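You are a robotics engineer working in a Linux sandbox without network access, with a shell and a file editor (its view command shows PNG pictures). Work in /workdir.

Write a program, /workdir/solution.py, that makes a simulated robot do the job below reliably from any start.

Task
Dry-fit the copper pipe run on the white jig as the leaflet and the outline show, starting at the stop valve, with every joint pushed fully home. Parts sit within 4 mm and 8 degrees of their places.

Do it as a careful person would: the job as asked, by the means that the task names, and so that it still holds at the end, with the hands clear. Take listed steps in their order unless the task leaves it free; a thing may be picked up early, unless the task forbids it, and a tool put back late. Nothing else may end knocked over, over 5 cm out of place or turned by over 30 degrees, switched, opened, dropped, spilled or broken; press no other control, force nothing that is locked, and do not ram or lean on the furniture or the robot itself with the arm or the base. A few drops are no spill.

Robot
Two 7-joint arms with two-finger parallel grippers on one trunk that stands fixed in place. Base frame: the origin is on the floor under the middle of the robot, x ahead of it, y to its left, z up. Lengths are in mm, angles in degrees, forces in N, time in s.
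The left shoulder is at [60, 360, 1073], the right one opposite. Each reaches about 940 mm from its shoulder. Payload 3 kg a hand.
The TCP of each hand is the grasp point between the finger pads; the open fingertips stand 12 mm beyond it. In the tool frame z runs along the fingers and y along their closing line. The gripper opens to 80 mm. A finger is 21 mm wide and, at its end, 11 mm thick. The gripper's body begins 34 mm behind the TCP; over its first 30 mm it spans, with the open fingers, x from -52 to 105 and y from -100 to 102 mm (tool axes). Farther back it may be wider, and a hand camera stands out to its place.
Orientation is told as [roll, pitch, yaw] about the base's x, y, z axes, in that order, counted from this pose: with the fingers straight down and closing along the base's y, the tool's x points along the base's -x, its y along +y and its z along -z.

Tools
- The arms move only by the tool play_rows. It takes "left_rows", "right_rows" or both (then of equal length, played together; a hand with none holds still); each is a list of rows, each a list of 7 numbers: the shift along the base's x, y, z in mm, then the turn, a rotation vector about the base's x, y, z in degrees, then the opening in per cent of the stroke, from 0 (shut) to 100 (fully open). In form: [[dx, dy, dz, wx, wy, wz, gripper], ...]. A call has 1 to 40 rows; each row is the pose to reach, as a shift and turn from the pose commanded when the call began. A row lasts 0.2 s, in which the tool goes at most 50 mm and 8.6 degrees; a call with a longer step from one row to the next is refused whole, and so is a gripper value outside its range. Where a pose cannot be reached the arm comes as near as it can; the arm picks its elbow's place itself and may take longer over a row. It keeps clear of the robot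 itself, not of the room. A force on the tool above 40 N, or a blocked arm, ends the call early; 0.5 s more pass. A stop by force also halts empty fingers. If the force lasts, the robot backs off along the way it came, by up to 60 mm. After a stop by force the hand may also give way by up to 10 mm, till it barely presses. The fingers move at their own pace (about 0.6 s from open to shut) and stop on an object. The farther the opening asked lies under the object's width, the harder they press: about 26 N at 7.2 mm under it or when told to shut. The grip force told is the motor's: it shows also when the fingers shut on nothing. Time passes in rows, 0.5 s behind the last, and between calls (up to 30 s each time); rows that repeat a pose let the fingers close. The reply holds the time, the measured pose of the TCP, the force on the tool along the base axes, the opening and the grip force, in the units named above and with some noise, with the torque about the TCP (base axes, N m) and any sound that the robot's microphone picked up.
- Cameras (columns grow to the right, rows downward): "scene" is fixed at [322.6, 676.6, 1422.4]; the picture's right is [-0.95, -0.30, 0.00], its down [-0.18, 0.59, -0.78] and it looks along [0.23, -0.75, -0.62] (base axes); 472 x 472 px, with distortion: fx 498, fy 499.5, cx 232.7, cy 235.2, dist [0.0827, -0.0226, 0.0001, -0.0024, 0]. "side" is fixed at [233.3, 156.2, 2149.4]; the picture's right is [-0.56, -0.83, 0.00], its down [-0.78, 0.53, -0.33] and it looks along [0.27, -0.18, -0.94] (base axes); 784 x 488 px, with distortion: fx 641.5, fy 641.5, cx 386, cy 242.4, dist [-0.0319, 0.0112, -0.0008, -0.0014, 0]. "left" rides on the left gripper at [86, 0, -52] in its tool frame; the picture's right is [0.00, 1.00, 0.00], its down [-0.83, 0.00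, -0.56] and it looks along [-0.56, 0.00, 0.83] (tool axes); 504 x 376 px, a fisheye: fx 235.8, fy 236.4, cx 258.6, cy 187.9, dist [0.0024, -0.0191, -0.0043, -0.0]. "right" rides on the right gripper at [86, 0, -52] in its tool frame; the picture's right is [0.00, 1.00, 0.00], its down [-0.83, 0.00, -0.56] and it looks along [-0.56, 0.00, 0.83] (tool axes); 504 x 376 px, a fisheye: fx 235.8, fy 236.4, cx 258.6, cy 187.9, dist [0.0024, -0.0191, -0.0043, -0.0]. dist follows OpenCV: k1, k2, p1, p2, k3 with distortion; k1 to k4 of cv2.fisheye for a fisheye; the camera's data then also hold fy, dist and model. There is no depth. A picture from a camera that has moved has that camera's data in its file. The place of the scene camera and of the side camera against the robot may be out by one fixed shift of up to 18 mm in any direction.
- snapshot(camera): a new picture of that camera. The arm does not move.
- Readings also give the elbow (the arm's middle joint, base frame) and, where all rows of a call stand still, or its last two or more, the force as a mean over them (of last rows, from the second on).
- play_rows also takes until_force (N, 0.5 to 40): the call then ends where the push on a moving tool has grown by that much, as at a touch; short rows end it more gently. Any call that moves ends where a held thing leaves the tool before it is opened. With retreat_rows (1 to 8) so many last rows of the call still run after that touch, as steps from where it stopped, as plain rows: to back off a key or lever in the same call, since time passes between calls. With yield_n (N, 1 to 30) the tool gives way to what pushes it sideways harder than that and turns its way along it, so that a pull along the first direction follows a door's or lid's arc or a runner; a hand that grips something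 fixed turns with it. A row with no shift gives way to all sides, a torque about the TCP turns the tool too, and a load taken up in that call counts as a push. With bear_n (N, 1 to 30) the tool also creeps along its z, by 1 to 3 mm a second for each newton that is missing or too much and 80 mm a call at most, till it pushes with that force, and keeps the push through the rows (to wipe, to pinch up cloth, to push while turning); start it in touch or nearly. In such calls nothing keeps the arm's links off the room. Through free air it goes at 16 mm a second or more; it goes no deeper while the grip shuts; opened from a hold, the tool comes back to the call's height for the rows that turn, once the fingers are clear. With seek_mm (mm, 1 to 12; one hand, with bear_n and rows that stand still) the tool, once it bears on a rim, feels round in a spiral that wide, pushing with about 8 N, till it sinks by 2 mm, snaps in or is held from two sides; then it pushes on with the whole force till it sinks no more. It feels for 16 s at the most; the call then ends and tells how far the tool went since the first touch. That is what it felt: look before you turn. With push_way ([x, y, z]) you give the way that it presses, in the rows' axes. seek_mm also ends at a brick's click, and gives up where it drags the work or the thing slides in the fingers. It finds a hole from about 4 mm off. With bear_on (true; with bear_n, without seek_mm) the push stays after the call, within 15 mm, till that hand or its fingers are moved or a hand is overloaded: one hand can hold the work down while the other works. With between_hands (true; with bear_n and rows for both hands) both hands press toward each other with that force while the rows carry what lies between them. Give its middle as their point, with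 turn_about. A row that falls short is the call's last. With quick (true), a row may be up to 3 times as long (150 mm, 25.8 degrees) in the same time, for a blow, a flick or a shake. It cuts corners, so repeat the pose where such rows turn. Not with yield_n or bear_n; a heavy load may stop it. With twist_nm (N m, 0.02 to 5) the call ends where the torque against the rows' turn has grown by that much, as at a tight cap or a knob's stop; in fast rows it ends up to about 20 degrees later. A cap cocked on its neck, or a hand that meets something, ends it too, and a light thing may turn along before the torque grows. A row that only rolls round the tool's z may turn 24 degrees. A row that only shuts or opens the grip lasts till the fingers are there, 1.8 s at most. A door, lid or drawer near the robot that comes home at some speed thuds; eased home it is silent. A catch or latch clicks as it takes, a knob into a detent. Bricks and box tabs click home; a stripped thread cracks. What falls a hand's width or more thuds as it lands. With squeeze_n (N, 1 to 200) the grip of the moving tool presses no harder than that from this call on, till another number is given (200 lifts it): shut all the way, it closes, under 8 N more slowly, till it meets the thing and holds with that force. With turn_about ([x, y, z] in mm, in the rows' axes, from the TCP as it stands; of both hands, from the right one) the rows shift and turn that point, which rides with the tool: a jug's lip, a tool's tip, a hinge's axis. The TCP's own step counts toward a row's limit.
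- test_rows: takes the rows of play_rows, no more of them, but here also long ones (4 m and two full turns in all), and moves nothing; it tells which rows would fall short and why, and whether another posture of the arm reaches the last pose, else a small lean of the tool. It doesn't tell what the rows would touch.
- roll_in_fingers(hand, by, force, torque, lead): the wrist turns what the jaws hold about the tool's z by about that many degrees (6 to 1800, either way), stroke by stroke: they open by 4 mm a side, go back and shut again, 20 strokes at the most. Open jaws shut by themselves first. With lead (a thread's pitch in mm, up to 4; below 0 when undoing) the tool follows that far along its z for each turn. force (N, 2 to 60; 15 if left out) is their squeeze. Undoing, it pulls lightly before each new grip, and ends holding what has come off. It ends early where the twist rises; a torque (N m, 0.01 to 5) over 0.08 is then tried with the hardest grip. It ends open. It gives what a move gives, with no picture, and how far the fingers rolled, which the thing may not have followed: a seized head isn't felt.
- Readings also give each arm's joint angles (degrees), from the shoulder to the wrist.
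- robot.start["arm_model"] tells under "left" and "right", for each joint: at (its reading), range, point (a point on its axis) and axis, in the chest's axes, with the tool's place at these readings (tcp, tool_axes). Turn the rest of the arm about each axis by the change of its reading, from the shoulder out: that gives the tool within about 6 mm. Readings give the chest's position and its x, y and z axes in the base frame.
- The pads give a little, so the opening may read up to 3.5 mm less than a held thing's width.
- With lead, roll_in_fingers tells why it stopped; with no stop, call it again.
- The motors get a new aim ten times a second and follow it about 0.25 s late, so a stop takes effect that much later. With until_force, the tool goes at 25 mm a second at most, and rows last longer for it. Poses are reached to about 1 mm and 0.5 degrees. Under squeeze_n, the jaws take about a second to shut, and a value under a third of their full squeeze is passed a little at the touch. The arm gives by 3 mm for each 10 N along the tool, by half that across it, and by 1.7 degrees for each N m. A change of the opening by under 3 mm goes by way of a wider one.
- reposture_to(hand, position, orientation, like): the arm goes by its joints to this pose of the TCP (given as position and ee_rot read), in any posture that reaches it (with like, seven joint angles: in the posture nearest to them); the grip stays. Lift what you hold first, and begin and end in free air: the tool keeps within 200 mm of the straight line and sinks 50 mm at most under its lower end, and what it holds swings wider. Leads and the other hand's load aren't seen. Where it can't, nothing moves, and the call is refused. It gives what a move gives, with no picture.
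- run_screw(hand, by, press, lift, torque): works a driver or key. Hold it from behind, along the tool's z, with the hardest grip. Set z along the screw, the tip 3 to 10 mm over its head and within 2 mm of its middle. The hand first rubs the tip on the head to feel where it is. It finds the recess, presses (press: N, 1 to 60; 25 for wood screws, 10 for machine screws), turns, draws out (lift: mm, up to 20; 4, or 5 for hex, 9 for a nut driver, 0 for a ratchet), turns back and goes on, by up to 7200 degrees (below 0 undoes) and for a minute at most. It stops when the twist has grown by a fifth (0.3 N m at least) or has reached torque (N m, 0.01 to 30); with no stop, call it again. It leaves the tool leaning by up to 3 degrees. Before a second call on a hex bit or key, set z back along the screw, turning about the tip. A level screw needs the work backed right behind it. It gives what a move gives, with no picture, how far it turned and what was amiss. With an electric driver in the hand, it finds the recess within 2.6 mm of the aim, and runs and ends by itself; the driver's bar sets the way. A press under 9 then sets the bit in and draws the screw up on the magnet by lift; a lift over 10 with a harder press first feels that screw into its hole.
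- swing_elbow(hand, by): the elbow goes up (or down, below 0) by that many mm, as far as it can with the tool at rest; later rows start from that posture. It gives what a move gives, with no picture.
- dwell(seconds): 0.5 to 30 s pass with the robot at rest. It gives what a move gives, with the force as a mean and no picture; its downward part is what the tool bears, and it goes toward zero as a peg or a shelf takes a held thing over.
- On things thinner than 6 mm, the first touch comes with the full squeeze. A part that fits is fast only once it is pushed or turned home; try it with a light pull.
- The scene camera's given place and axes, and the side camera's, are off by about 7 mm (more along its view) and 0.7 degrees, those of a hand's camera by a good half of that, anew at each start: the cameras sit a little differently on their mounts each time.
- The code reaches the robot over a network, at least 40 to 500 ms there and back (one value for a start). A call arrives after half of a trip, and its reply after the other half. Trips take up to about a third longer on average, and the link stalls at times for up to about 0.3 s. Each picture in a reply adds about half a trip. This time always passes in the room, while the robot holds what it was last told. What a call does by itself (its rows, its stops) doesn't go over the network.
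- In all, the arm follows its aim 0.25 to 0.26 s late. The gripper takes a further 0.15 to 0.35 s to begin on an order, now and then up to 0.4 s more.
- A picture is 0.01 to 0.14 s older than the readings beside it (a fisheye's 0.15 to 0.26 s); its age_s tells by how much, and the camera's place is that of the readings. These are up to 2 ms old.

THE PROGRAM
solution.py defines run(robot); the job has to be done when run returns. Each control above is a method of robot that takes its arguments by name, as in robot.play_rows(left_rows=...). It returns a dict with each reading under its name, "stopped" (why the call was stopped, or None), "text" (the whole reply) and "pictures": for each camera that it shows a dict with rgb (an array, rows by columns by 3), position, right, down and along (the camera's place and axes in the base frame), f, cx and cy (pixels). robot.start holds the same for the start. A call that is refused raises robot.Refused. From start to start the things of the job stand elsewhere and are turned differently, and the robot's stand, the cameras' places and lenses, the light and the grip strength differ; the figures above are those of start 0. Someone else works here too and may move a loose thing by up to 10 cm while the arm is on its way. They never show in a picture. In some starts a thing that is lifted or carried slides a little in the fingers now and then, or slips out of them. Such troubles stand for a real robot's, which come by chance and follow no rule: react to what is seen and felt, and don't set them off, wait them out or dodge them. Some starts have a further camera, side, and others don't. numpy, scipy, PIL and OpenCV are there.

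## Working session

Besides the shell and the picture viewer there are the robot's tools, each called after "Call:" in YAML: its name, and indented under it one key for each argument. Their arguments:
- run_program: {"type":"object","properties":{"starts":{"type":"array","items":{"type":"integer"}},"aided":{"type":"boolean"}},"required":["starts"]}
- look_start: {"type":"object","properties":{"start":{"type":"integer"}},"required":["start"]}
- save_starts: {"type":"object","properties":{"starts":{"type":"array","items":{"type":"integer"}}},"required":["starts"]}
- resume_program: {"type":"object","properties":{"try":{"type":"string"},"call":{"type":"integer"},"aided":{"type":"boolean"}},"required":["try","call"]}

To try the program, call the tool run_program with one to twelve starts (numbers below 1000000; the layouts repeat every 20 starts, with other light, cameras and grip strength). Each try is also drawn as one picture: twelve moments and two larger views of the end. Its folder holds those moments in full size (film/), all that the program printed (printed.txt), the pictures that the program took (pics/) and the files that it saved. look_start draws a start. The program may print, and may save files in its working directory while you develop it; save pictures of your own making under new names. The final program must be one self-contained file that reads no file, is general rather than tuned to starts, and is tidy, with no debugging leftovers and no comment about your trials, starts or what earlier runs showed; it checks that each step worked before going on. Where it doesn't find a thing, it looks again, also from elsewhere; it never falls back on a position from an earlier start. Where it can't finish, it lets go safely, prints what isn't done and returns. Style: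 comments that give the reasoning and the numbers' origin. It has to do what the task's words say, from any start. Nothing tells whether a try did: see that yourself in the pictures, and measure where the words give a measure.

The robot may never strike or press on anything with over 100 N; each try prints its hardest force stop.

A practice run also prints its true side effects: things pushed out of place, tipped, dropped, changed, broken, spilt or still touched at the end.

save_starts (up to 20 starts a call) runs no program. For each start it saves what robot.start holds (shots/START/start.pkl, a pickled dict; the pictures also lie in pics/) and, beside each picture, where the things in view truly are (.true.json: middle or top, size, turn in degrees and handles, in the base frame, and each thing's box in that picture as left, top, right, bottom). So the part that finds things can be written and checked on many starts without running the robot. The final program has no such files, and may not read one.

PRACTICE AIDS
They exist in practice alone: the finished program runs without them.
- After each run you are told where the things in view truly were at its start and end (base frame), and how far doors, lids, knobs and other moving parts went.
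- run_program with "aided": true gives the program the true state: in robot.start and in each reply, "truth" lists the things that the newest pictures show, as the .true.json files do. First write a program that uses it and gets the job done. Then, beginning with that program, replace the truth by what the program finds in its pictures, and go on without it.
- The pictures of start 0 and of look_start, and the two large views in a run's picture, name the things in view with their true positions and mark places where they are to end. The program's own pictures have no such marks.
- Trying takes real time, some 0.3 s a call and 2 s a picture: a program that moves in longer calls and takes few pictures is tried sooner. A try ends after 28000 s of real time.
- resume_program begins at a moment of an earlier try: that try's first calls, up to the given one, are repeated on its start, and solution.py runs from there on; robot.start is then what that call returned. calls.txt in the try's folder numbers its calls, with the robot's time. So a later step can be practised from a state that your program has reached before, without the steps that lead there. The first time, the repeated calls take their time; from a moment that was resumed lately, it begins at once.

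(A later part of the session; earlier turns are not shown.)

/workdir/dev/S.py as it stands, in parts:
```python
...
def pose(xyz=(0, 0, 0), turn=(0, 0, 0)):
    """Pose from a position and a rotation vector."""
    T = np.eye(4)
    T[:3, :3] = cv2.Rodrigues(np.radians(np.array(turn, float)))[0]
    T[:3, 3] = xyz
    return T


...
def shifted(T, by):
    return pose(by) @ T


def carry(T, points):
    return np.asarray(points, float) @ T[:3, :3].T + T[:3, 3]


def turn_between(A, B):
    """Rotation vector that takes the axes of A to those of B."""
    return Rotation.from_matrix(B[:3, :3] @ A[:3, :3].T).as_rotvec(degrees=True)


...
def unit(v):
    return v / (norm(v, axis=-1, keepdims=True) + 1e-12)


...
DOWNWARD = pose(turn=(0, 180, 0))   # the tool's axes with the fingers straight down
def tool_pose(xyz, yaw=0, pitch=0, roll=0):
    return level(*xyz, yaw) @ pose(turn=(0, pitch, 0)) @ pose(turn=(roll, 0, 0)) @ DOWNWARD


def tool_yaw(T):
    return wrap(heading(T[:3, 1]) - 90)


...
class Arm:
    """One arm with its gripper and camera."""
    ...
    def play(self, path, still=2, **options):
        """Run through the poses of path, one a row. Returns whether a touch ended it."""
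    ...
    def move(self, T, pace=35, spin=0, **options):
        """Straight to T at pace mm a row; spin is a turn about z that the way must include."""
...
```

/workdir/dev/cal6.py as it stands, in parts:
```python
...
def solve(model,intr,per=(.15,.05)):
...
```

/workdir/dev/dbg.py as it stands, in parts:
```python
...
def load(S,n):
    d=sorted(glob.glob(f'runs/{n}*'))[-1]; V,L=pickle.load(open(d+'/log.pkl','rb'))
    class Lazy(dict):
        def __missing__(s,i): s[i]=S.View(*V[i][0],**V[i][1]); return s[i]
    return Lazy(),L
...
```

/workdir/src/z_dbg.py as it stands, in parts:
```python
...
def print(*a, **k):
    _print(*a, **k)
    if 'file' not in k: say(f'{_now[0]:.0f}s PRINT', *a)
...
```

```bash
cd /workdir; cat src/c_see.py src/d_jig.py
```

```text
# ------------------------------------------------------------------ pictures

class View:
    """One picture with its camera. mount corrects the place that the camera reports."""

    def __init__(self, data, mount=np.eye(4), white=(1, 1, 1), hand=()):
        u, _, vt = np.linalg.svd(np.array([data["right"], data["down"], data["along"]]).T)
        self.reported = pose(data["position"])
        self.reported[:3, :3] = u @ vt
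        self.place = self.reported @ mount
        self.data, self.hand = data, list(hand)
        self.rgb = (data["rgb"] / np.asarray(white)).astype(np.float32)
        self.maps = {}

    def project(self, points, place=None):
        q = carry(inv(self.place if place is None else place), points)
        x, y, z = q[..., 0], q[..., 1], q[..., 2]
        k = self.data["dist"]
        if self.data["model"] == "fisheye":
            r = np.hypot(x, y) + 1e-9
            t = np.arctan2(r * 1.0042, z)   # calibration finds the lenses 0.42 % longer than told
            s = t * np.polyval([*k[::-1], 1], np.minimum(t * t, 1.7)) / r
            x, y = x * s, y * s
        else:
            a, b = x / np.maximum(z, 1), y / np.maximum(z, 1)
            r2 = np.minimum(a * a + b * b, 1)
            s = np.polyval([k[4], k[1], k[0], 1], r2)
            x = a * s + 2 * k[2] * a * b + k[3] * (r2 + 2 * a * a)
            y = b * s + 2 * k[3] * a * b + k[2] * (r2 + 2 * b * b)
        return np.stack([self.data["f"] * x + self.data["cx"],
                         self.data["fy"] * y + self.data["cy"]], -1)

    def within(self, uv, margin=5):
        """Which pixels lie in the picture, and in the 245 px circle of a fisheye."""
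        rows, cols = self.rgb.shape[:2]
        ok = ((uv > margin) & (uv < (cols - margin, rows - margin))).all(-1)
        if self.data["model"] == "fisheye":
            ok &= norm(uv - (self.data["cx"], self.data["cy"]), axis=-1) < 245 - margin
        return ok

    def plan(self, image, frame, half, step=1, hidden=()):
        """The image laid on the xy plane of frame (x down the rows), and what of it is seen."""
        x, y = (np.arange(-h, h + 1, step) for h in np.broadcast_to(half, 2))
        grid = carry(frame, np.stack(np.meshgrid(x, y, 0, indexing="ij"), -1)[:, :, 0])
        uv = self.project(grid).astype(np.float32)
        free = self.within(np.moveaxis(np.indices(self.rgb.shape[:2])[::-1], 0, -1)).astype(np.uint8)
        for piece in [*self.hand, *hidden]:
            # a fisheye bends straight edges, so the piece is drawn through points along them
            local = carry(inv(self.place), piece)
            if local[:, 2].max() > 20:
                rim = piece[cv2.convexHull(np.float32(local[:, :2] / np.maximum(local[:, 2:], 1)),
                                           returnPoints=False)[:, 0]]
                rim = np.linspace(rim, np.roll(rim, -1, 0), 9, axis=1).reshape(-1, 3)
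                cv2.fillPoly(free, [np.int32(self.project(rim))], 0)
        free = cv2.erode(free, np.ones((5, 5)))
        return (cv2.remap(image, uv, None, cv2.INTER_LINEAR),
                cv2.remap(free, uv, None, cv2.INTER_NEAREST) > 0)

    def share(self, colour):
        """Per pixel, from 0 to 1, how much it looks like that material.

        Log colour ratios don't change with shade. With the jig as white, the hue below is
        about 0.35 on copper, 0.08 on the wood and 0 on the jig; brass is yellower than wood.
        Nearly black pixels (saddles, finger pads) have no hue to speak of.
        """
        if colour not in self.maps:
            r, g, b = np.log(cv2.GaussianBlur(self.rgb, (0, 0), .6) + 6).transpose(2, 0, 1)
            red, yellow = r - g, g - b
            hue = red - .45 * yellow

            def ramp(value, none, full):
                return np.clip((value - none) / (full - none), 0, 1)

            self.maps[colour] = {
                "copper": lambda: ramp(hue, .12, .24) * ramp(hue, 1.1, .8) * ramp(r, 3.6, 4),
                "red": lambda: (ramp(red - 1.5 * yellow, .1, .3) * ramp(red, .2, .3)
                                * ramp(r, 3.2, 3.6)),
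                "brass": lambda: (ramp(yellow - 1.15 * red, .08, .22) * ramp(red, -.08, 0)
                                  * ramp(r, 3.3, 3.8)),
                "warm": lambda: ramp(red + .5 * yellow, .12, .26),
                "wood": lambda: ramp(red, .1, .2) * ramp(yellow, .2, .35),
                "felt": lambda: ramp(red, -.08, -.2),
                "paper": lambda: ramp(np.hypot(red, yellow), .22, .12) * ramp(g, 4.1, 4.4),
            }[colour]()
        return self.maps[colour]


def sample(image, uv):
    return cv2.remap(image, uv.astype(np.float32), None, cv2.INTER_CUBIC,
                     borderMode=cv2.BORDER_REPLICATE)


def peak(curves, index):
    """Fractional position of the top of each row near index, by a parabola."""
    index = np.clip(index, 1, curves.shape[1] - 2)
    a, b, c = (curves[np.arange(len(index)), index + k] for k in (-1, 0, 1))
    return index + np.clip(.5 * (c - a) / np.maximum(2 * b - a - c, 1e-6), -1, 1)


def outline(view, pieces, others):
    """Points on the visible silhouette of convex pieces, with their normals in the picture.

    Hulls are taken in a pinhole view aimed at the pieces. Stretches that overlap one of
    the others are left out: they are hidden, or stand against a misleading ground.
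    """
    eye = view.place[:3, 3]
    ahead = np.vstack(pieces).mean(0) - eye
    distance, ahead = norm(ahead), unit(ahead)
    across = unit(np.cross(view.place[:3, 1], ahead))
    axes = np.array([across, np.cross(ahead, across), ahead]).T

    def flatten(points):    # in mm at the distance of the pieces
        q = (points - eye) @ axes
        return q[:, :2] / np.maximum(q[:, 2:], 5) * distance

    def hull(piece):
        flat = flatten(piece)
        order = cv2.convexHull(flat.astype(np.float32), returnPoints=False)[:, 0]
        edges = np.roll(flat[order], -1, 0) - flat[order]
        return piece[order], flat[order], unit(edges[:, ::-1] * (1, -1)), norm(edges, axis=1)

    def outside(flat, corners, normals):
        return (flat @ normals.T - (corners * normals).sum(1)).max(1)

    hulls = [hull(p) for p in pieces]
    points, outward = [], []
    for corners, _, normals, lengths in hulls:
        ends = np.cumsum(lengths)
        at = np.arange(.5, ends[-1], 1.3)
        edge = np.searchsorted(ends, at)
        back = ((ends[edge] - at) / lengths[edge])[:, None]
        points.append(corners[edge] * back + np.roll(corners, -1, 0)[edge] * (1 - back))
        outward.append(normals[edge] @ axes[:, :2].T)
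    points, outward = np.vstack(points), np.vstack(outward)
    keep = np.ones(len(points), bool)
    beside = flatten(points + .7 * outward)
    for _, corners, normals, _ in hulls:
        keep &= outside(beside, corners, normals) > .3
    depth = (points - eye) @ ahead
    for piece, is_hand in [(p, False) for p in others] + [(p, True) for p in view.hand]:
        along = (piece - eye) @ ahead
        if along.max() > 10:
            apart = outside(beside, *hull(piece)[1:3])
            keep &= (apart > .5) | (depth < along.min()) if is_hand else apart > 1.5
    points, outward = points[keep], outward[keep]
    uv = view.project(points)
    along = unit(view.project(points + .2 * np.cross(outward, unit(points - eye))) - uv)
    normals = along[:, ::-1] * (1, -1)
    normals *= np.sign(((view.project(points + .2 * outward) - uv) * normals).sum(1))[:, None]
    seen = view.within(uv)
    return points[seen], uv[seen], normals[seen]


def find_edges(view, colour, uv, normals, reach, scale):
    """Along each normal, within reach px: where the material ends, and how clearly.

    The colour says which edge is the part's, the brightness step says just where it is.
    Metal mirrors its surroundings near the edge, so the colour is read up to 3 mm inside
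    (scale is in px per mm). A warm edge is preferred: the jig's printed line is not.
    """
    deep = int(np.clip(6 * scale, 8, 24))
    s = np.arange(-2 * reach - deep - 2, 2 * reach + 7) / 2
    line = uv[:, None] + normals[:, None] * s[:, None]
    side = normals[:, None, ::-1] * (.8, -.8)
    share, warm, rgb = (sum(sample(image, line + k * side) for k in (-1, 0, 1)) / 3
                        for image in (view.share(colour), view.share("warm"), np.sqrt(view.rgb)))

    def at(values, k):      # k half pixels outward of each place that the edge may have
        return values[:, deep + 2 + k:len(s) - 6 + k]

    inside = np.max([at(share, -k) + at(share, -k - 2) for k in range(2, deep + 1, 3)], 0) / 2
    inside *= .5 + .5 * np.min([at(warm, -k) for k in (2, 4, 6)], 0)
    drop = inside - np.mean([at(share, k) for k in range(2, 7)], 0)
    merit = np.maximum(drop, 0) * (norm(at(rgb, 1) - at(rgb, -1), axis=2) + .3)
    best = merit.argmax(1)
    return s[deep + 2] + .5 * peak(merit, best), np.clip(drop[np.arange(len(uv)), best], 0, 1)


def fit(kind, start, views, others, pivot, spread, reach=6):
    """Fit a part's silhouette to the views. Returns its pose and a quality from 0 to 1.

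    The part may move from start about the frame pivot, by about spread (3 shifts, 3 turns).
    A seventh unknown widens the silhouette, because blur shifts every edge the same way.
    reach is how far, in mm, the first search for edges goes.
    """
    spread = np.r_[spread, .5] + 1e-4
    x = np.zeros(7)

    def placed(x):
        return pivot @ pose(x[:3], x[3:6]) @ inv(pivot) @ start

    for mm in (reach, reach * .7, reach * .4, 1.5, 1, 1):
        T, found = placed(x), []
        for view in views:
            points, uv, normals = outline(view, [carry(T, p) for p in kind.pieces], others)
            if len(points):
                scale = view.data["f"] / norm(T[:3, 3] - view.place[:3, 3])
                px = np.ceil(max(2, mm * scale))
                offset, clear = find_edges(view, kind.colour, uv, normals, px, scale)
                found.append((view, carry(inv(T), points), uv + normals * offset[:, None],
                              normals, clear, np.full(len(uv), px)))
        if sum(len(f[1]) for f in found) < 15:
            return start, 0
        clear, px = (np.concatenate([f[k] for f in found]) for k in (4, 5))

        def misfit(x):
            return x[6] + np.concatenate([((view.project(carry(placed(x), points)) - edge) * n).sum(1)
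                                          for view, points, edge, n, *_ in found])

        r = misfit(x)
        J = np.array([(misfit(x + d) - r) / .01 for d in .01 * np.eye(7)]).T
        step = np.zeros(7)
        for _ in range(5):
            # Cauchy weights; an edge point counts as good to 1 px, since neighbours err alike
            w = clear / (1 + ((r + J @ step) / (px * .3)) ** 2) / (px / 2)
            step = -np.linalg.solve(J.T @ (J * w[:, None]) + np.diag(spread ** -2),
                                    J.T @ (w * r) + x / spread ** 2)
        x += step
    return placed(x), np.mean(np.minimum(clear / .35, 1) * (abs(r + J @ step) < 1.2))


def lying(kind, doubt):
    """The spread of a fit for a part on the ground. Elbows and stop ends tip over their beads."""
    tip = 12 if kind in (ELBOW, STOP_END) else 2 * doubt
    return 10, 10, doubt, 0 if kind.is_round else tip, tip, 20


def candidates(view, kind, frame, half, hidden, count):
    """The best places (x, y, yaw in frame) for a part lying level, by its shape from above."""
    step = 1.5
    share, seen = view.plan(view.share(kind.colour), frame, half, step, hidden)
    share = cv2.morphologyEx(share * seen, cv2.MORPH_CLOSE, np.ones((7, 7)))    # over highlights
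    size = int((norm(kind.cloud, axis=1).max() + 10) / step)
    yaws = range(0, 180 if kind.is_round else 360, 6 if kind.is_pipe else 15)
    scores = []
    for yaw in yaws:
        shape = np.zeros((2 * size + 1,) * 2, np.float32)
        for piece in turned(kind.pieces, yaw):
            cv2.fillConvexPoly(shape, cv2.convexHull(np.int32(piece[:, 1::-1] / step + size + .5)), 1)
        ring = cv2.dilate(shape, np.ones((11, 11))) - cv2.dilate(shape, np.ones((5, 5)))
        scores.append(cv2.filter2D(share, -1, shape / shape.sum() - ring / ring.sum(),
                                   borderType=cv2.BORDER_CONSTANT))
    best, which, found = np.max(scores, 0), np.argmax(scores, 0), []
    while len(found) < count and best.max() > .45:
        row, col = np.unravel_index(best.argmax(), best.shape)
        found.append((*(np.array([row, col]) * step - half), yaws[which[row, col]]))
        cv2.circle(best, (int(col), int(row)), int(max(25, kind.nose * .7) / step), 0, -1)
    return found


def filling(view, kind, T):
    """The share of the part's picture that has its colour; highlights count half."""
    uv = view.project(carry(T, kind.cloud))
    uv = uv[view.within(uv)]
    return sample(view.share(kind.colour), uv[None]).mean() if len(uv) else 0


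def mouth_darkness(views, kind, T):
    """How much darker the +x end of a round part looks than its -x end: a mouth is a hole."""
    shade = []
    for sign in (1, -1):
        view = max(views, key=lambda v: sign * unit(v.place[:3, 3] - T[:3, 3]) @ T[:3, 0])
        disc = carry(T, lathe([(sign * kind.nose, r) for r in (2, 5, 8)], 12))
        body = carry(T, kind.cloud)
        end, whole = (np.median(sample(view.rgb[..., 0], view.project(p)[None])) for p in (disc, body))
        shade.append(np.log((end + 5) / (whole + 5)))
    return shade[1] - shade[0]


# ------------------------------------------------------------------ the jig and the cameras

# Corners of the printed outline, in the jig frame.
OUTLINE = np.array([
    (11.8, 85), (11.8, 34), (15.8, 34), (15.8, -34), (11.8, -34), (11.8, -89), (15.8, -89),
    (15.8, -106.8), (34, -106.8), (34, -110.8), (69, -110.8), (69, -106.8), (86.8, -106.8),
    (86.8, -89), (90.8, -89), (90.8, -14), (86.8, -14), (86.8, 12.7), (118.4, 12.7), (118.4, -14),
    (114.4, -14), (114.4, -89), (118.4, -89), (118.4, -138.4), (69, -138.4), (69, -134.4),
    (34, -134.4), (34, -138.4), (15.8, -138.4), (15.8, -157), (11.8, -157), (11.8, -192),
    (15.8, -192), (15.8, -241), (-34, -241), (-34, -237), (-69, -237), (-69, -241), (-116.3, -241),
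    (-116.3, -209.4), (-69, -209.4), (-69, -213.4), (-34, -213.4), (-34, -209.4), (-15.8, -209.4),
    (-15.8, -192), (-11.8, -192), (-11.8, -157), (-15.8, -157), (-15.8, -89), (-11.8, -89),
    (-11.8, -34), (-15.8, -34), (-15.8, -15.8), (-34, -15.8), (-34, -11.8), (-109, -11.8),
    (-109, -15.8), (-135.3, -15.8), (-135.3, 15.8), (-109, 15.8), (-109, 11.8), (-34, 11.8),
    (-34, 15.8), (-15.8, 15.8), (-15.8, 34), (-11.8, 34), (-11.8, 85)])


def outline_marks():
    """Points on the outline's straight stretches, clear of the saddles, and its direction there."""
    marks = [(*(a + unit(b - a) * s), 0, *unit(b - a), 0) for a, b in zip(OUTLINE, OUTLINE[1:])
             for s in np.arange(3, norm(b - a) - 2.9, 2.5)]
    marks = np.array([m for m in marks if min(np.hypot(m[0] - x, m[1] - y) for x, y, _ in SADDLES) > 22])
    return marks[:, :3], marks[:, 3:]


def find_jig(view, height):
    """The jig's rough pose from the pattern of its seven black saddles, and the match's score."""
    step, half, middle = 2, 520, (620, 0, height + 4)   # all of the table that the arms reach
    grey, seen = view.plan(view.rgb.min(2), pose(middle), half, step)
    closed = cv2.morphologyEx(grey, cv2.MORPH_CLOSE, np.ones((13, 13)))
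    dark = (closed - grey) / (closed + 20) * (seen & (closed > .6 * np.percentile(closed[seen], 90)))
    best, size = (0, None), 130
    for yaw in range(-20, 21, 2):
        pattern = np.zeros((2 * size + 1,) * 2, np.float32)
        for x, y, along in SADDLES:
            corners = carry(level(0, 0, 0, yaw) @ level(x, y, 0, along), box((-3, -15, 0), (3, 15, 0)))
            cv2.fillConvexPoly(pattern, cv2.convexHull(np.int32(corners[:, 1::-1] / step + size + .5)), 1)
        match = cv2.matchTemplate(np.float32(dark), cv2.GaussianBlur(pattern, (0, 0), 1),
                                  cv2.TM_CCOEFF_NORMED)
        _, score, _, (col, row) = cv2.minMaxLoc(match)
        if score > best[0]:
            x, y = (np.array([row, col]) + size) * step - half + middle[:2]
            best = score, level(x, y, height, yaw)
    return best


def find_lines(view, place, marks, ways, reach):
    """Where a thin dark line on white crosses the normal at each mark, within reach px."""
    uv = view.project(marks, place)
    along = unit(view.project(marks + .5 * ways, place) - uv)
    normals = along[:, ::-1] * (1, -1)
    s = np.arange(-reach - 3, reach + 3.1, .25)
    line = uv[:, None] + normals[:, None] * s[:, None]
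    grey = sum(sample(view.rgb.mean(2), line + k * along[:, None]) for k in (-1, 0, 1)) / 3
    left, middle, right = grey[:, :-24], grey[:, 12:-12], grey[:, 24:]
    low, high = np.minimum(left, right), np.maximum(left, right) + 1
    depth = (low - middle) / high
    best, rows = depth.argmax(1), np.arange(len(uv))
    ok = view.within(uv, 8) & ((depth > .08) & (low > .8 * high) & (low > 60))[rows, best]
    # the dip against the mean of both sides isn't pulled by a slope in the light
    dip = ((grey[:, 4:-20] + grey[:, 20:-4]) / 2 - middle) / high
    best = np.where(abs(np.arange(dip.shape[1]) - best[:, None]) <= 3, dip, -1).argmax(1)
    found = uv + normals * (s[12] + .25 * peak(dip, best))[:, None]
    return ok, found[ok], normals[ok]


def locate(view, jig):
    """The camera's pose in the jig frame by the outline alone, with its covariance.

    None if the outline isn't seen well.
    """
    marks, ways = outline_marks()
    guess, x = inv(jig) @ view.place, np.zeros(6)
    spread = np.array([6, 6, 6, 1, 1, 1])
    for reach in (14, 10, 6, 4, 2, 1.5):
        ok, uv, normals = find_lines(view, guess @ pose(x[:3], x[3:]), marks, ways, reach)

        def misfit(x):
            return ((view.project(marks[ok], guess @ pose(x[:3], x[3:])) - uv) * normals).sum(1)

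        solved = least_squares(lambda x: np.r_[misfit(x), .5 * x / spread], x, loss="cauchy",
                               f_scale=max(.3, reach / 5), max_nfev=10)
        x = solved.x
    # Lines of both directions must agree, or the fit has only slid along one of them.
    if min(abs(ways[ok][abs(misfit(x)) < .6]).sum(0)[:2]) > 40:
        return guess @ pose(x[:3], x[3:]), .5 ** 2 * inv(solved.jac.T @ solved.jac)


def calibrate(jig, shots):
    """The jig's pose and both cameras' mounts that best explain all the shots.

    A shot is the camera's number, its reported pose and what locate found. Reported poses
    scatter by about 0.15 mm and 0.05 degrees, the mounts by 4 mm and 0.5 degrees.
    """
    spread = np.r_[30, 30, 30, 5, np.tile([4, 4, 4, .5, .5, .5], 2)]
    scatter = np.diag(np.repeat([.15, .05], 3) ** 2)
    weights = [inv(np.linalg.cholesky(doubt + scatter)) for *_, doubt in shots]

    def unpack(x):
        return jig @ level(*x[:4]), [pose(m[:3], m[3:]) for m in x[4:].reshape(2, 6)]

    def misfit(x):
        frame, mounts = unpack(x)
        errors = [inv(frame @ seen) @ reported @ mounts[k] for k, reported, seen, _ in shots]
        return np.concatenate([W @ np.r_[E[:3, 3], turn_between(np.eye(4), E)]
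                               for W, E in zip(weights, errors)] + [x / spread])

    x = least_squares(misfit, np.zeros(16)).x
    return unpack(least_squares(misfit, x, loss="soft_l1", f_scale=2).x)


# ------------------------------------------------------------------ the table

def straight_edge(where, position):
    """Offset and slope of the line through most of the points (where, position)."""
    slopes = np.arange(-.15, .151, .005)
    rest = position - slopes[:, None] * where
    middles = np.median(rest, 1)
    best = np.minimum(abs(rest - middles[:, None]), 6).sum(1).argmin()
    return middles[best], slopes[best]


def table_map(view, table, materials, height=0):
    """Where the view shows those materials, at that height over the table's frame.

    Returns the mask, and the x of its rows and the y of its columns in that frame.
    """
    x, y = np.arange(-300, 401, 2), np.arange(-850, 151, 2)
    share, seen = view.plan(np.max([view.share(m) for m in materials], 0),
                            table @ pose((50, -350, height)), (350, 500), 2)
    return cv2.morphologyEx(np.uint8(seen & (share > .5)), cv2.MORPH_OPEN, np.ones((3, 3))), x, y


def find_board(view, table):
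    """The kit board's pose and size, and the wall behind it as a point and a normal."""
    felt, x, y = table_map(view, table, ["felt"])
    if felt.sum() < 1000:
        raise Trouble("the table isn't in sight")
    rows, cols = np.nonzero(felt)
    wood = table_map(view, table, ["wood", "copper"], TABLE_TO_KIT)[0]
    wood[:rows.min()] = wood[:, :cols.min()] = 0    # the floor and the wall are brownish too
    wood = cv2.morphologyEx(wood, cv2.MORPH_OPEN, np.ones((9, 9)))
    blob = max(cv2.findContours(wood, cv2.RETR_EXTERNAL, cv2.CHAIN_APPROX_NONE)[0],
               key=cv2.contourArea, default=None)
    if blob is None or cv2.contourArea(blob) < 100 * 100:
        raise Trouble("the kit board isn't in sight")
    rim = np.float32(np.c_[x[blob[:, 0, 1]], y[blob[:, 0, 0]]])
    centre, size, angle = cv2.minAreaRect(rim)
    # The felt ends at the wall, but the board may hide that end: only rows that get as far count.
    rows = np.flatnonzero(felt.any(1))
    ends = y[felt[rows].argmax(1)]
    far = ends < rim[:, 1].min() + 12
    offset, slope = straight_edge(x[rows[far]], ends[far]) if far.sum() > 15 else (rim[:, 1].min(), 0)
    wall = carry(table, (0, offset, 0)), table[:3, :3] @ unit(np.array([-slope, 1, 0]))
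    return table @ level(*centre, TABLE_TO_KIT, angle), np.array(size), wall


def find_leaflet(view, table):
    """The face of the leaflet beyond the jig, as a list of one point and normal, or of none."""
    paper, x, y = table_map(view, table, ["paper"])
    felt = table_map(view, table, ["felt"])[0]
    paper[x < PLATE[1][0] + 20] = 0
    foot = paper.argmax(0)
    # its foot stands on the felt, which a pale wall or a finger in the picture doesn't
    cols = np.flatnonzero((foot > 0) & (felt[foot - 5, np.arange(len(y))] > 0))
    if len(cols) < 40:
        return []
    offset, slope = straight_edge(y[cols], x[foot[cols]])
    # it stands as a tent 193 mm deep and 265 mm high, so it leans back by 20 degrees
    return [(carry(table, (offset, 0, 0)), table[:3, :3] @ unit(np.array([-1, slope, .36])))]
```

```bash
cd /workdir; ls runs | tail -12; cat /tmp/tail.py; grep -n -B14 -A3 "PRINT" runs/016_start0/trace.txt | cut -c1-200 | head -120; python - <<'E'
import pickle
s=pickle.load(open('shots/0/start.pkl','rb'))
import numpy as np
np.set_printoptions(precision=3,suppress=True)
for k,v in s['arm_model'].items():
    print(k)
    for a,b in v.items(): print('  ',a,b)
print([k for k in s if k not in('pictures','arm_model','text')])
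E
```

```text
010_start0
011_start4
012_start4
013_start4
014_start0
014_start4
015_start4
016_start0
016_start19
016_start3
016_start4
017_start19
import pickle
def run(robot):
    st = robot.start
    st['arm_model'] = {'right': {'point': [[60, -360, 0]]}, 'left': {'point': [[60, 360, 0]]}}
    side = SIDE
    arm = Arm(robot, side)
    J = [None]
    rd = arm.read
    def read(r): rd(r); J[0] = r[side + '_joint angles']; print(np.r_[arm.tool[:3, 3], tool_yaw(arm.tool)].round().astype(int).tolist(), np.round(J[0]).astype(int).tolist(), arm.elbow.round().astype(int).tolist(), r['stopped'] or '')
    arm.read = read; arm.read(st)
    arm.raise_elbow = lambda: None
    def go(T, n, spin=0):
        a = arm.aim; rest = turn_between(a, level(0, 0, 0, -spin) @ T)
        for t in np.arange(1, n + 1) / n:
            S = level(0, 0, 0, spin * t) @ pose(turn=rest * t) @ a; S[:3, 3] = a[:3, 3] * (1 - t) + T[:3, 3] * t
            try: arm.move(S)
            except Trouble as e: print(e); return
    x, y, z = arm.tool[:3, 3]
    yaw = tool_yaw(arm.tool)
    T = tool_pose((x, y, 952))
    turn = wrap(-yaw); needed = arm.wrist(T)[1] - arm.wrist(arm.aim)[1]; turn += 360 * round((needed - turn) / 360)
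    print('turn', turn, needed, arm.wrist(arm.aim), arm.wrist(T))
    go(T, 4, turn)
    go(tool_pose(PARK), 6)
    for _ in range(2):
        try: arm.read(robot.swing_elbow(hand=side, by=150))
        except robot.Refused as e: print(e)
11-     stop [19.0 0.1 0.6] [-1.9 1.6 1.8]
12-   in [19.0 -0.0 0.5] 0
13-216s insert [1] 2
14-   seen 2 0.95 gap 0.96 [0.8 -1.0 -0.0 0.0 -0.0 0.5] # 9 true [0.1 0.0 0.3] 1.00
15-237s measure [1] tee [501.6 -201.6 767.7 0.0 -0.0 -89.7] 0.80 # 13 true [-0.8 1.5 1.3] -90.00 0
16-237s plan [1] 3 left [-0.0 29.0 3.4 0.0 -0.0 90.0] at [530.6 -201.4 771.1 -0.0 -0.0 0.3]
17-   pick # 14 0.54 [-1.2 1.1 0.0 -0.0 0.0 0.2]
18-271s grip [0] 28.80
19-   hold 0.81 1.11 [1.1 0.0 -0.1 -0.4 -0.4 -0.0] # 15 true [1.5 -0.1 -0.6] 0
20-   tight [1.0 0.0 0.1 -0.2 -0.2 0.1]
21-     stop [21.0 0.7 -0.1] [0.1 2.8 -5.2]
22-   in [21.2 0.9 -0.2] 0
23-317s insert [1] 3
24-   seen 3 0.74 gap -0.30 [0.8 0.3 -0.1 -0.0 0.1 -0.6] # 20 true [0.2 0.3 1.3] 89.00
25:331s PRINT Step 4: the left arm didn't get there: out of reach.
26-337s take_stock [7] 14 v 35 elbo(523,-301,-90) thre(533,-460,0) adap(540,-394,179) medi(726,-328,-0) long(726,-279,-0) shor(726,-378,0) long(727,-428,-0) stop(613,-394,-7) elbo(605,-300,-90) stop(6
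27-   seen 3 0.74 gap -0.41 [0.8 0.4 -0.0 0.0 -0.0 -0.6] # 23 true [0.2 0.3 1.3] 89.00
28:360s PRINT Step 4: the left arm didn't get there: out of reach.
29-364s take_stock [7] 14 v 38 elbo(523,-301,-90) thre(533,-460,0) adap(540,-394,179) long(727,-428,-0) long(727,-278,-0) medi(726,-328,0) shor(726,-378,-0) stop(615,-393,-92) elbo(605,-301,-89) stop(
30-   seen 3 0.71 gap -0.41 [1.3 0.4 -0.0 0.0 -0.0 -0.4] # 26 true [0.2 0.3 1.3] 89.00
31:387s PRINT Step 4: the left arm didn't get there: out of reach.
32-391s take_stock [7] 14 v 41 elbo(523,-301,-90) thre(533,-460,0) adap(540,-394,179) shor(726,-378,0) long(727,-428,-0) medi(726,-328,-0) long(727,-278,-0) stop(614,-395,83) elbo(605,-300,-89) shor(7
33-   seen 3 0.75 gap -0.37 [0.9 0.4 -0.0 -0.0 -0.0 -0.6] # 29 true [0.2 0.3 1.3] 89.00
34:414s PRINT Step 4: the left arm didn't get there: out of reach.
35-417s take_stock [7] 14 v 44 elbo(523,-301,-90) thre(533,-460,0) adap(540,-394,179) shor(726,-378,0) long(727,-428,-0) medi(726,-328,-0) long(727,-278,-0) elbo(606,-300,-89) stop(615,-394,-94) stop(
36-   seen 3 0.75 gap -0.33 [0.9 0.3 -0.1 0.0 0.0 -0.8] # 32 true [0.2 0.3 1.3] 89.00
37:440s PRINT Step 4: the left arm didn't get there: out of reach.
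38-444s take_stock [7] 14 v 47 elbo(523,-301,-90) thre(533,-460,0) adap(540,-394,179) medi(726,-329,0) long(727,-279,-0) long(727,-428,-0) shor(726,-378,0) elbo(605,-301,-88) stop(613,-394,-8) tee(607
39-   seen 3 0.69 gap -0.62 [1.0 0.6 -0.0 0.0 0.0 -0.4] # 35 true [0.2 0.3 1.3] 89.00
40:466s PRINT Step 4: the left arm didn't get there: out of reach.
41-470s take_stock [8] 14 v 50 elbo(523,-301,-90) thre(533,-460,0) adap(540,-394,179) long(727,-428,-0) medi(727,-328,-0) shor(726,-378,-0) long(727,-279,-0) stop(614,-393,-83) elbo(606,-301,-89) tee(
42-   seen 3 0.80 gap -0.46 [1.0 0.5 -0.0 -0.0 -0.0 -0.6] # 38 true [0.2 0.3 1.3] 89.00
43:494s PRINT Step 4: the left arm didn't get there: out of reach.
44-498s take_stock [8] 14 v 53 elbo(523,-301,-90) thre(533,-460,0) adap(540,-394,179) long(727,-428,-0) shor(726,-378,-0) long(727,-278,-0) medi(726,-328,-0) stop(615,-393,-91) elbo(605,-301,-89) stop
45-   seen 3 0.72 gap -0.62 [1.1 0.6 -0.0 0.1 -0.1 -0.4] # 41 true [0.2 0.3 1.3] 89.00
46:522s PRINT Step 4: the left arm didn't get there: out of reach.
47:522s PRINT Stopped: the left arm didn't get there: out of reach.
48:523s PRINT Not done: step 4 (medium pipe), 5 (tee), 6 (short pipe), 7 (elbow), 8 (long pipe), 9 (stop end), 10 (short pipe), 11 (elbow), 12 (long pipe), 13 (stop end), 14 (short pipe), 15 (adaptor)
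left
   at [-6.28, -19.18, 45.43, 131.91, 15.28, 62.66, 30.39]
   range [[-164.0, 164.0], [-99.0, 99.0], [-164.0, 164.0], [6.0, 174.0], [-164.0, 164.0], [-33.0, 179.0], [-209.0, 119.0]]
   point [[60.0, 360.0, 0.0], [60.0, 360.0, 0.0], [-43.2, 348.7, 298.5], [17.6, 296.2, 317.5], [332.4, 86.5, 211.8], [332.4, 86.5, 211.8], [408.4, 42.1, 104.8]]
   axis [[0.0, 0.0, -1.0], [-0.1093, 0.994, 0.0], [0.3265, 0.0359, -0.9445], [0.5921, 0.7712, 0.234], [-0.7664, 0.4491, 0.4593], [0.5055, 0.8628, 0.0], [0.0, 0.0, 1.0]]
   slides [False, False, False, False, False, False, False]
   tcp [408.4, 42.0, 4.8]
   tool_axes [[-1.0, -0.0003, 0.0], [-0.0003, 1.0, 0.0], [0.0, 0.0, -1.0]]
right
   at [-1.01, -36.39, 4.45, 159.21, 3.14, 57.14, 0.84]
   range [[-164.0, 164.0], [-99.0, 99.0], [-164.0, 164.0], [6.0, 174.0], [-164.0, 164.0], [-33.0, 179.0], [-209.0, 119.0]]
   point [[60.0, -360.0, 0.0], [60.0, -360.0, 0.0], [-127.5, -356.7, 254.4], [-61.2, -351.5, 303.2], [306.0, -341.4, 164.0], [306.0, -341.4, 164.0], [394.0, -340.1, 57.0]]
   axis [[0.0, 0.0, 1.0], [0.0177, 0.9998, 0.0], [-0.5932, 0.0105, 0.805], [-0.0447, 0.9979, -0.046], [0.8399, 0.0127, -0.5426], [-0.0151, 0.9999, 0.0], [0.0, 0.0, -1.0]]
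   slides [False, False, False, False, False, False, False]
   tcp [394.0, -340.1, -43.0]
   tool_axes [[-1.0, -0.0004, 0.0], [-0.0004, 1.0, 0.0], [0.0, 0.0, -1.0]]
['stopped', 'time', 'left_position', 'left_ee_rot', 'left_force', 'left_ft_torque', 'left_width', 'left_finger_force', 'left_joint angles', 'left_elbow', 'right_position', 'right_ee_rot', 'right_force', 'right_ft_torque', 'right_width', 'right_finger_force', 'right_joint angles', 'right_elbow', 'chest position', 'chest axes']
```

```bash
cd /workdir; ls runs/016_start0; sed -n 255,290p runs/016_start0/calls.txt | cut -c1-260
```

```text
calls.txt
film
film.png
log.pkl
pics
printed.txt
solution.py
trace.txt
255 482.3 s play_rows
256 483.5 s play_rows
257 484.7 s dwell
258 484.9 s snapshot
259 486.7 s play_rows
260 490.1 s play_rows
261 491.3 s dwell
262 491.4 s snapshot
263 494.1 s play_rows
264 496.6 s play_rows
265 497.8 s dwell
266 497.9 s snapshot
267 510.1 s play_rows
268 511.4 s play_rows
269 512.5 s dwell
270 512.7 s snapshot
271 514.5 s play_rows
272 518.0 s play_rows
273 519.2 s dwell
274 519.3 s snapshot
275 521.9 s play_rows
276 522.8 s play_rows
```

```bash
cd /workdir; (cat dev/S.py; echo "SIDE='left'; PARK=(380,560,1032)"; cat /tmp/tail.py) > solution.py; python -c "import solution"
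```

```text
(no output)
```

Call:
resume_program:
  try: "016_start0"
  call: 274

```text
start 0: the program ran to its end; ended at 530 s after 9 calls; force stops 0; side effects: none; picture: runs/018_start0/film.png
truly, at the start (base frame, mm): medium copper pipe middle [726.0, -328.0, 765.0], turned -90.0 degrees; beaded copper tee middle [615.0, -210.0, 769.0], turned -90.0 degrees; medium copper pipe middle [726.0, -178.0, 765.0], turned -90.0 degrees; beaded copper tee middle [510.0, -200.0, 769.0], turned -90.0 degrees; short copper pipe middle [726.0, -478.0, 765.0], turned -90.0 degrees; beaded copper elbow middle [615.0, -309.0, 769.0], turned -90.0 degrees; long copper pipe middle [726.0, -428.0, 765.0], turned -90.0 degrees; copper stop end middle [614.0, -394.0, 769.0], turned -90.0 degrees; short copper pipe middle [726.0, -228.0, 765.0], turned -90.0 degrees; beaded copper elbow middle [532.0, -309.0, 769.0], turned -90.0 degrees; long copper pipe middle [726.0, -278.0, 765.0], turned -90.0 degrees; copper stop end middle [613.0, -460.0, 769.0], turned -90.0 degrees; short copper pipe middle [726.0, -378.0, 765.0], turned -90.0 degrees; brass tap adaptor middle [539.0, -394.0, 768.0], turned -90.0 degrees; thread cap middle [533.0, -460.0, 767.0], turned -90.0 degrees; copper kit board middle [638.0, -328.0, 750.0], turned -90.0 degrees
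truly, at the end (base frame, mm): medium copper pipe middle [726.0, -328.0, 765.0], turned -90.0 degrees; beaded copper tee middle [615.0, -210.0, 769.0], turned -90.0 degrees; medium copper pipe middle [662.0, 222.0, 766.0], turned 0.0 degrees; beaded copper tee middle [653.0, 161.0, 767.0], turned 89.0 degrees; short copper pipe middle [726.0, -478.0, 765.0], turned -90.0 degrees; beaded copper elbow middle [615.0, -309.0, 769.0], turned -90.0 degrees; long copper pipe middle [726.0, -428.0, 765.0], turned -90.0 degrees; copper stop end middle [613.0, -394.0, 769.0], turned -90.0 degrees; short copper pipe middle [726.0, -228.0, 765.0], turned -90.0 degrees; beaded copper elbow middle [532.0, -309.0, 769.0], turned -90.0 degrees; long copper pipe middle [726.0, -278.0, 765.0], turned -90.0 degrees; copper stop end middle [613.0, -460.0, 769.0], turned -90.0 degrees; short copper pipe middle [726.0, -378.0, 765.0], turned -90.0 degrees; brass tap adaptor middle [539.0, -394.0, 768.0], turned -90.0 degrees; thread cap middle [533.0, -460.0, 767.0], turned -90.0 degrees; copper kit board middle [638.0, -328.0, 750.0], turned -90.0 degrees
[689, -226, 818, 149] [33, 70, 18, 56, -40, 29, -145] [319, 163, 1110] 
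turn 210.75045425026468 203.09775929865836 (array([ 553.70374192, -110.43130787,  955.35276824]), np.float64(-115.09120410316174)) (array([ 624.44774108, -166.3767814 , 1159.        ]), np.float64(88.00655519549662))
[688, -225, 842, -174] [46, 80, 2, 27, -24, 58, -118] [286, 128, 1047] 
the left arm didn't get there: out of reach
[638, -93, 873, -146] [32, 42, 12, 90, -43, 43, -74] [281, 203, 1253] 
[584, 35, 906, -117] [27, 22, 8, 117, -37, 39, -52] [228, 262, 1335] 
[534, 169, 937, -87] [21, 4, 4, 137, -28, 37, -39] [158, 317, 1384] 
[481, 299, 969, -57] [14, -13, -3, 151, -19, 40, -32] [69, 364, 1401] 
[429, 429, 997, -28] [3, -26, -12, 157, -15, 47, -26] [-3, 382, 1391] 
[379, 560, 1033, 0] [-10, -30, -22, 152, -13, 57, -22] [-36, 374, 1386] 
[379, 560, 1033, 0] [-25, -28, -7, 152, -4, 56, -29] [-12, 335, 1391] 
[379, 560, 1033, 0] [-25, -28, -7, 152, -4, 56, -29] [-12, 335, 1391]
```

```bash
cd /workdir; cat > /tmp/ik.py <<'E'
MODEL = %r
def chain(m, q):
    T, axes, pts = np.eye(4), [], []
    for p, a, d in zip(np.array(m['point']), np.array(m['axis']), np.subtract(q, m['at'])):
        axes.append(T[:3, :3] @ a); pts.append(carry(T, p))
        T = T @ pose(p, unit(a) * d) @ pose(-p)
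    E = pose(m['tcp']); E[:3, :3] = np.transpose(m['tool_axes'])
    return pose((0, 0, 1073)) @ T @ E, np.array(axes), np.array(pts) + (0, 0, 1073)
def ik(m, T, q):
    q = np.array(q, float)
    for _ in range(30):
        S, axes, pts = chain(m, q)
        J = np.r_[np.radians(np.cross(axes, S[:3, 3] - pts)).T / 4, axes.T, np.eye(7)[2:3]]
        e = np.r_[(T - S)[:3, 3] / 4, turn_between(S, T), -q[2]]
        d = np.linalg.solve(J.T @ J + .01 * np.eye(7), J.T @ e)
        q += d * min(1, 20 / abs(d).max())
    return q, norm(e)
def run(robot):
    st = robot.start
    st['arm_model'] = MODEL
    side = 'left'; m = MODEL[side]
    arm = Arm(robot, side)
    J = [None]
    rd = arm.read
    def read(r): rd(r); J[0] = r[side + '_joint angles']; print(r['time'], np.r_[arm.tool[:3, 3], tool_yaw(arm.tool)].round(1).tolist(), np.round(J[0]).astype(int).tolist(), arm.elbow.round().astype(int).tolist(), r['stopped'] or '', 'fk', (chain(m, J[0])[0] - arm.tool)[:3, 3].round(1))
    arm.read = read; arm.read(st)
    def rp(T, show=False):
        q, e = ik(m, T, J[0]); print('ik', q.round(), round(e, 2), 'mid', chain(m, (q + J[0]) / 2)[0][:3, 3].round())
        r, p, y = Rotation.from_matrix((T @ DOWNWARD)[:3, :3]).as_euler('xyz', degrees=True)
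        try:
            r = robot.reposture_to(hand=side, position=T[:3, 3].tolist(), orientation=[r, p, y], like=q.tolist())
            if show: print(r['text'][:900])
            arm.read(r); arm.aim = T
        except robot.Refused as e: print(e)
    arm.move(shifted(arm.aim, (-60, 60, 30)))
    rp(arm.aim, True)
    arm.play([arm.aim])
    rp(tool_pose((600, 0, 900), -120))
    rp(tool_pose((560, 60, 830), 30, 20, 0))
    arm.play([arm.aim])
    arm.raise_elbow = lambda: None
    arm.move(tool_pose((450, 400, 1000), 0))
    rp(arm.aim)
    rp(arm.aim)
    rp(tool_pose((380, 560, 1032), 0))
E
python - <<'E'
import pickle
s=pickle.load(open('/workdir/shots/0/start.pkl','rb'))
open('/workdir/solution.py','w').write(open('/workdir/dev/S.py').read()+open('/tmp/ik.py').read()%s['arm_model'])
E
python -c "import solution"
```

```text
(no output)
```

Call:
resume_program:
  try: "016_start0"
  call: 274

```text
start 0: the program ran to its end; ended at 533 s after 10 calls; force stops 0; side effects: none; picture: runs/019_start0/film.png
truly, at the start (base frame, mm): medium copper pipe middle [726.0, -328.0, 765.0], turned -90.0 degrees; beaded copper tee middle [615.0, -210.0, 769.0], turned -90.0 degrees; medium copper pipe middle [726.0, -178.0, 765.0], turned -90.0 degrees; beaded copper tee middle [510.0, -200.0, 769.0], turned -90.0 degrees; short copper pipe middle [726.0, -478.0, 765.0], turned -90.0 degrees; beaded copper elbow middle [615.0, -309.0, 769.0], turned -90.0 degrees; long copper pipe middle [726.0, -428.0, 765.0], turned -90.0 degrees; copper stop end middle [614.0, -394.0, 769.0], turned -90.0 degrees; short copper pipe middle [726.0, -228.0, 765.0], turned -90.0 degrees; beaded copper elbow middle [532.0, -309.0, 769.0], turned -90.0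 degrees; long copper pipe middle [726.0, -278.0, 765.0], turned -90.0 degrees; copper stop end middle [613.0, -460.0, 769.0], turned -90.0 degrees; short copper pipe middle [726.0, -378.0, 765.0], turned -90.0 degrees; brass tap adaptor middle [539.0, -394.0, 768.0], turned -90.0 degrees; thread cap middle [533.0, -460.0, 767.0], turned -90.0 degrees; copper kit board middle [638.0, -328.0, 750.0], turned -90.0 degrees
truly, at the end (base frame, mm): medium copper pipe middle [726.0, -328.0, 765.0], turned -90.0 degrees; beaded copper tee middle [615.0, -210.0, 769.0], turned -90.0 degrees; medium copper pipe middle [662.0, 222.0, 766.0], turned 0.0 degrees; beaded copper tee middle [653.0, 161.0, 767.0], turned 89.0 degrees; short copper pipe middle [726.0, -478.0, 765.0], turned -90.0 degrees; beaded copper elbow middle [615.0, -309.0, 769.0], turned -90.0 degrees; long copper pipe middle [726.0, -428.0, 765.0], turned -90.0 degrees; copper stop end middle [613.0, -394.0, 769.0], turned -90.0 degrees; short copper pipe middle [726.0, -228.0, 765.0], turned -90.0 degrees; beaded copper elbow middle [532.0, -309.0, 769.0], turned -90.0 degrees; long copper pipe middle [726.0, -278.0, 765.0], turned -90.0 degrees; copper stop end middle [613.0, -460.0, 769.0], turned -90.0 degrees; short copper pipe middle [726.0, -378.0, 765.0], turned -90.0 degrees; brass tap adaptor middle [539.0, -394.0, 768.0], turned -90.0 degrees; thread cap middle [533.0, -460.0, 767.0], turned -90.0 degrees; copper kit board middle [638.0, -328.0, 750.0], turned -90.0 degrees
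513.3 [688.9, -226.5, 818.1, 149.2] [33, 70, 18, 56, -40, 29, -145] [319, 167, 1109]  fk [-0.1 -0.4  0.9]
515.0 [628.9, -168.3, 846.4, 149.2] [30, 49, 13, 89, -47, 17, -132] [304, 201, 1220]  fk [ 0.1 -0.1  0.6]
ik [  41.   47.    0.   92.  -25.   12. -146.] 0.0 mid [ 626. -168.  844.]
time: 516.5
left_position: [628.4, -167.0, 847.8]
left_ee_rot: [0.3, 29.8, 149.2]
left_force: [0.7, -0.5, 0.0]
left_ft_torque: [0.01, -0.01, -0.02]
left_width: 79.6
left_finger_force: 0.0
left_joint angles: [41.6, 47.3, 0.0, 91.9, -23.9, 12.5, -147.1]
left_elbow: [272.9, 169.6, 1228.1]
right_position: [380.9, -359.4, 1032.0]
right_ee_rot: [-0.2, 0.0, 0.1]
right_force: [-0.3, -0.7, 0.1]
right_ft_torque: [-0.03, -0.02, -0.01]
right_width: 80.2
right_finger_force: 0.1
right_joint angles: [-15.6, -40.9, 15.8, 160.8, 11.8, 59.6, -9.6]
right_elbow: [-73.1, -298.8, 1363.6]
chest position: [0.0, -0.0, 1073.0]
chest axes: [[1.0, 0.0, 0.0], [0.0, 1.0, 0.0001], [0.0, -0.0001, 1.0]]
516.5 [628.4, -167.0, 847.8, 149.1] [42, 47, 0, 92, -24, 12, -147] [273, 170, 1228]  fk [-0.2  0.4 -0.8]
517.7 [628.8, -166.5, 847.9, 149.1] [42, 47, 0, 92, -24, 13, -147] [273, 170, 1228]  fk [ 0.5  0.5 -0.3]
ik [ 34.  29.  -0. 104.   0.  47. -86.] 0.0 mid [635. -76. 872.]
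520.1 [600.4, 0.2, 899.7, -120.0] [34, 29, 0, 104, 0, 47, -86] [249, 235, 1309]  fk [-0.3 -0.5  0.3]
ik [ 27.  32.   0. 110.  22.  51.  42.] 0.0 mid [581.  33. 862.]
524.0 [560.2, 60.1, 830.0, 30.1] [27, 32, 0, 110, 22, 51, 41] [272, 252, 1300]  fk [ 0.5 -0.2  0.2]
525.2 [560.3, 60.1, 829.9, 30.0] [27, 32, 0, 110, 22, 51, 41] [272, 252, 1300]  fk [ 0.4 -0.   0.3]
528.7 [450.9, 399.8, 999.5, 0.1] [10, -22, -16, 153, -8, 49, 0] [18, 392, 1394]  fk [-0.1  0.  -0.5]
ik [ -6. -22.   0. 153.   0.  49.  -6.] 0.0 mid [ 450.  400. 1001.]
530.0 [449.9, 400.6, 999.7, 0.0] [-6, -22, 0, 153, 0, 49, -6] [22, 356, 1398]  fk [-0.1 -0.5  0.3]
ik [ -6. -22.   0. 153.   0.  49.  -6.] 0.0 mid [ 450.  400. 1000.]
530.9 [449.9, 400.2, 999.9, 0.1] [-6, -22, 0, 153, 0, 49, -6] [21, 356, 1399]  fk [0.2 0.1 0.3]
ik [-32. -27.   0. 152.   0.  55. -32.] 0.0 mid [ 424.  485. 1016.]
532.8 [379.8, 560.2, 1032.4, 0.1] [-32, -28, 0, 153, 0, 55, -32] [-2, 319, 1390]  fk [ 0.  -0.6  0. ]
```

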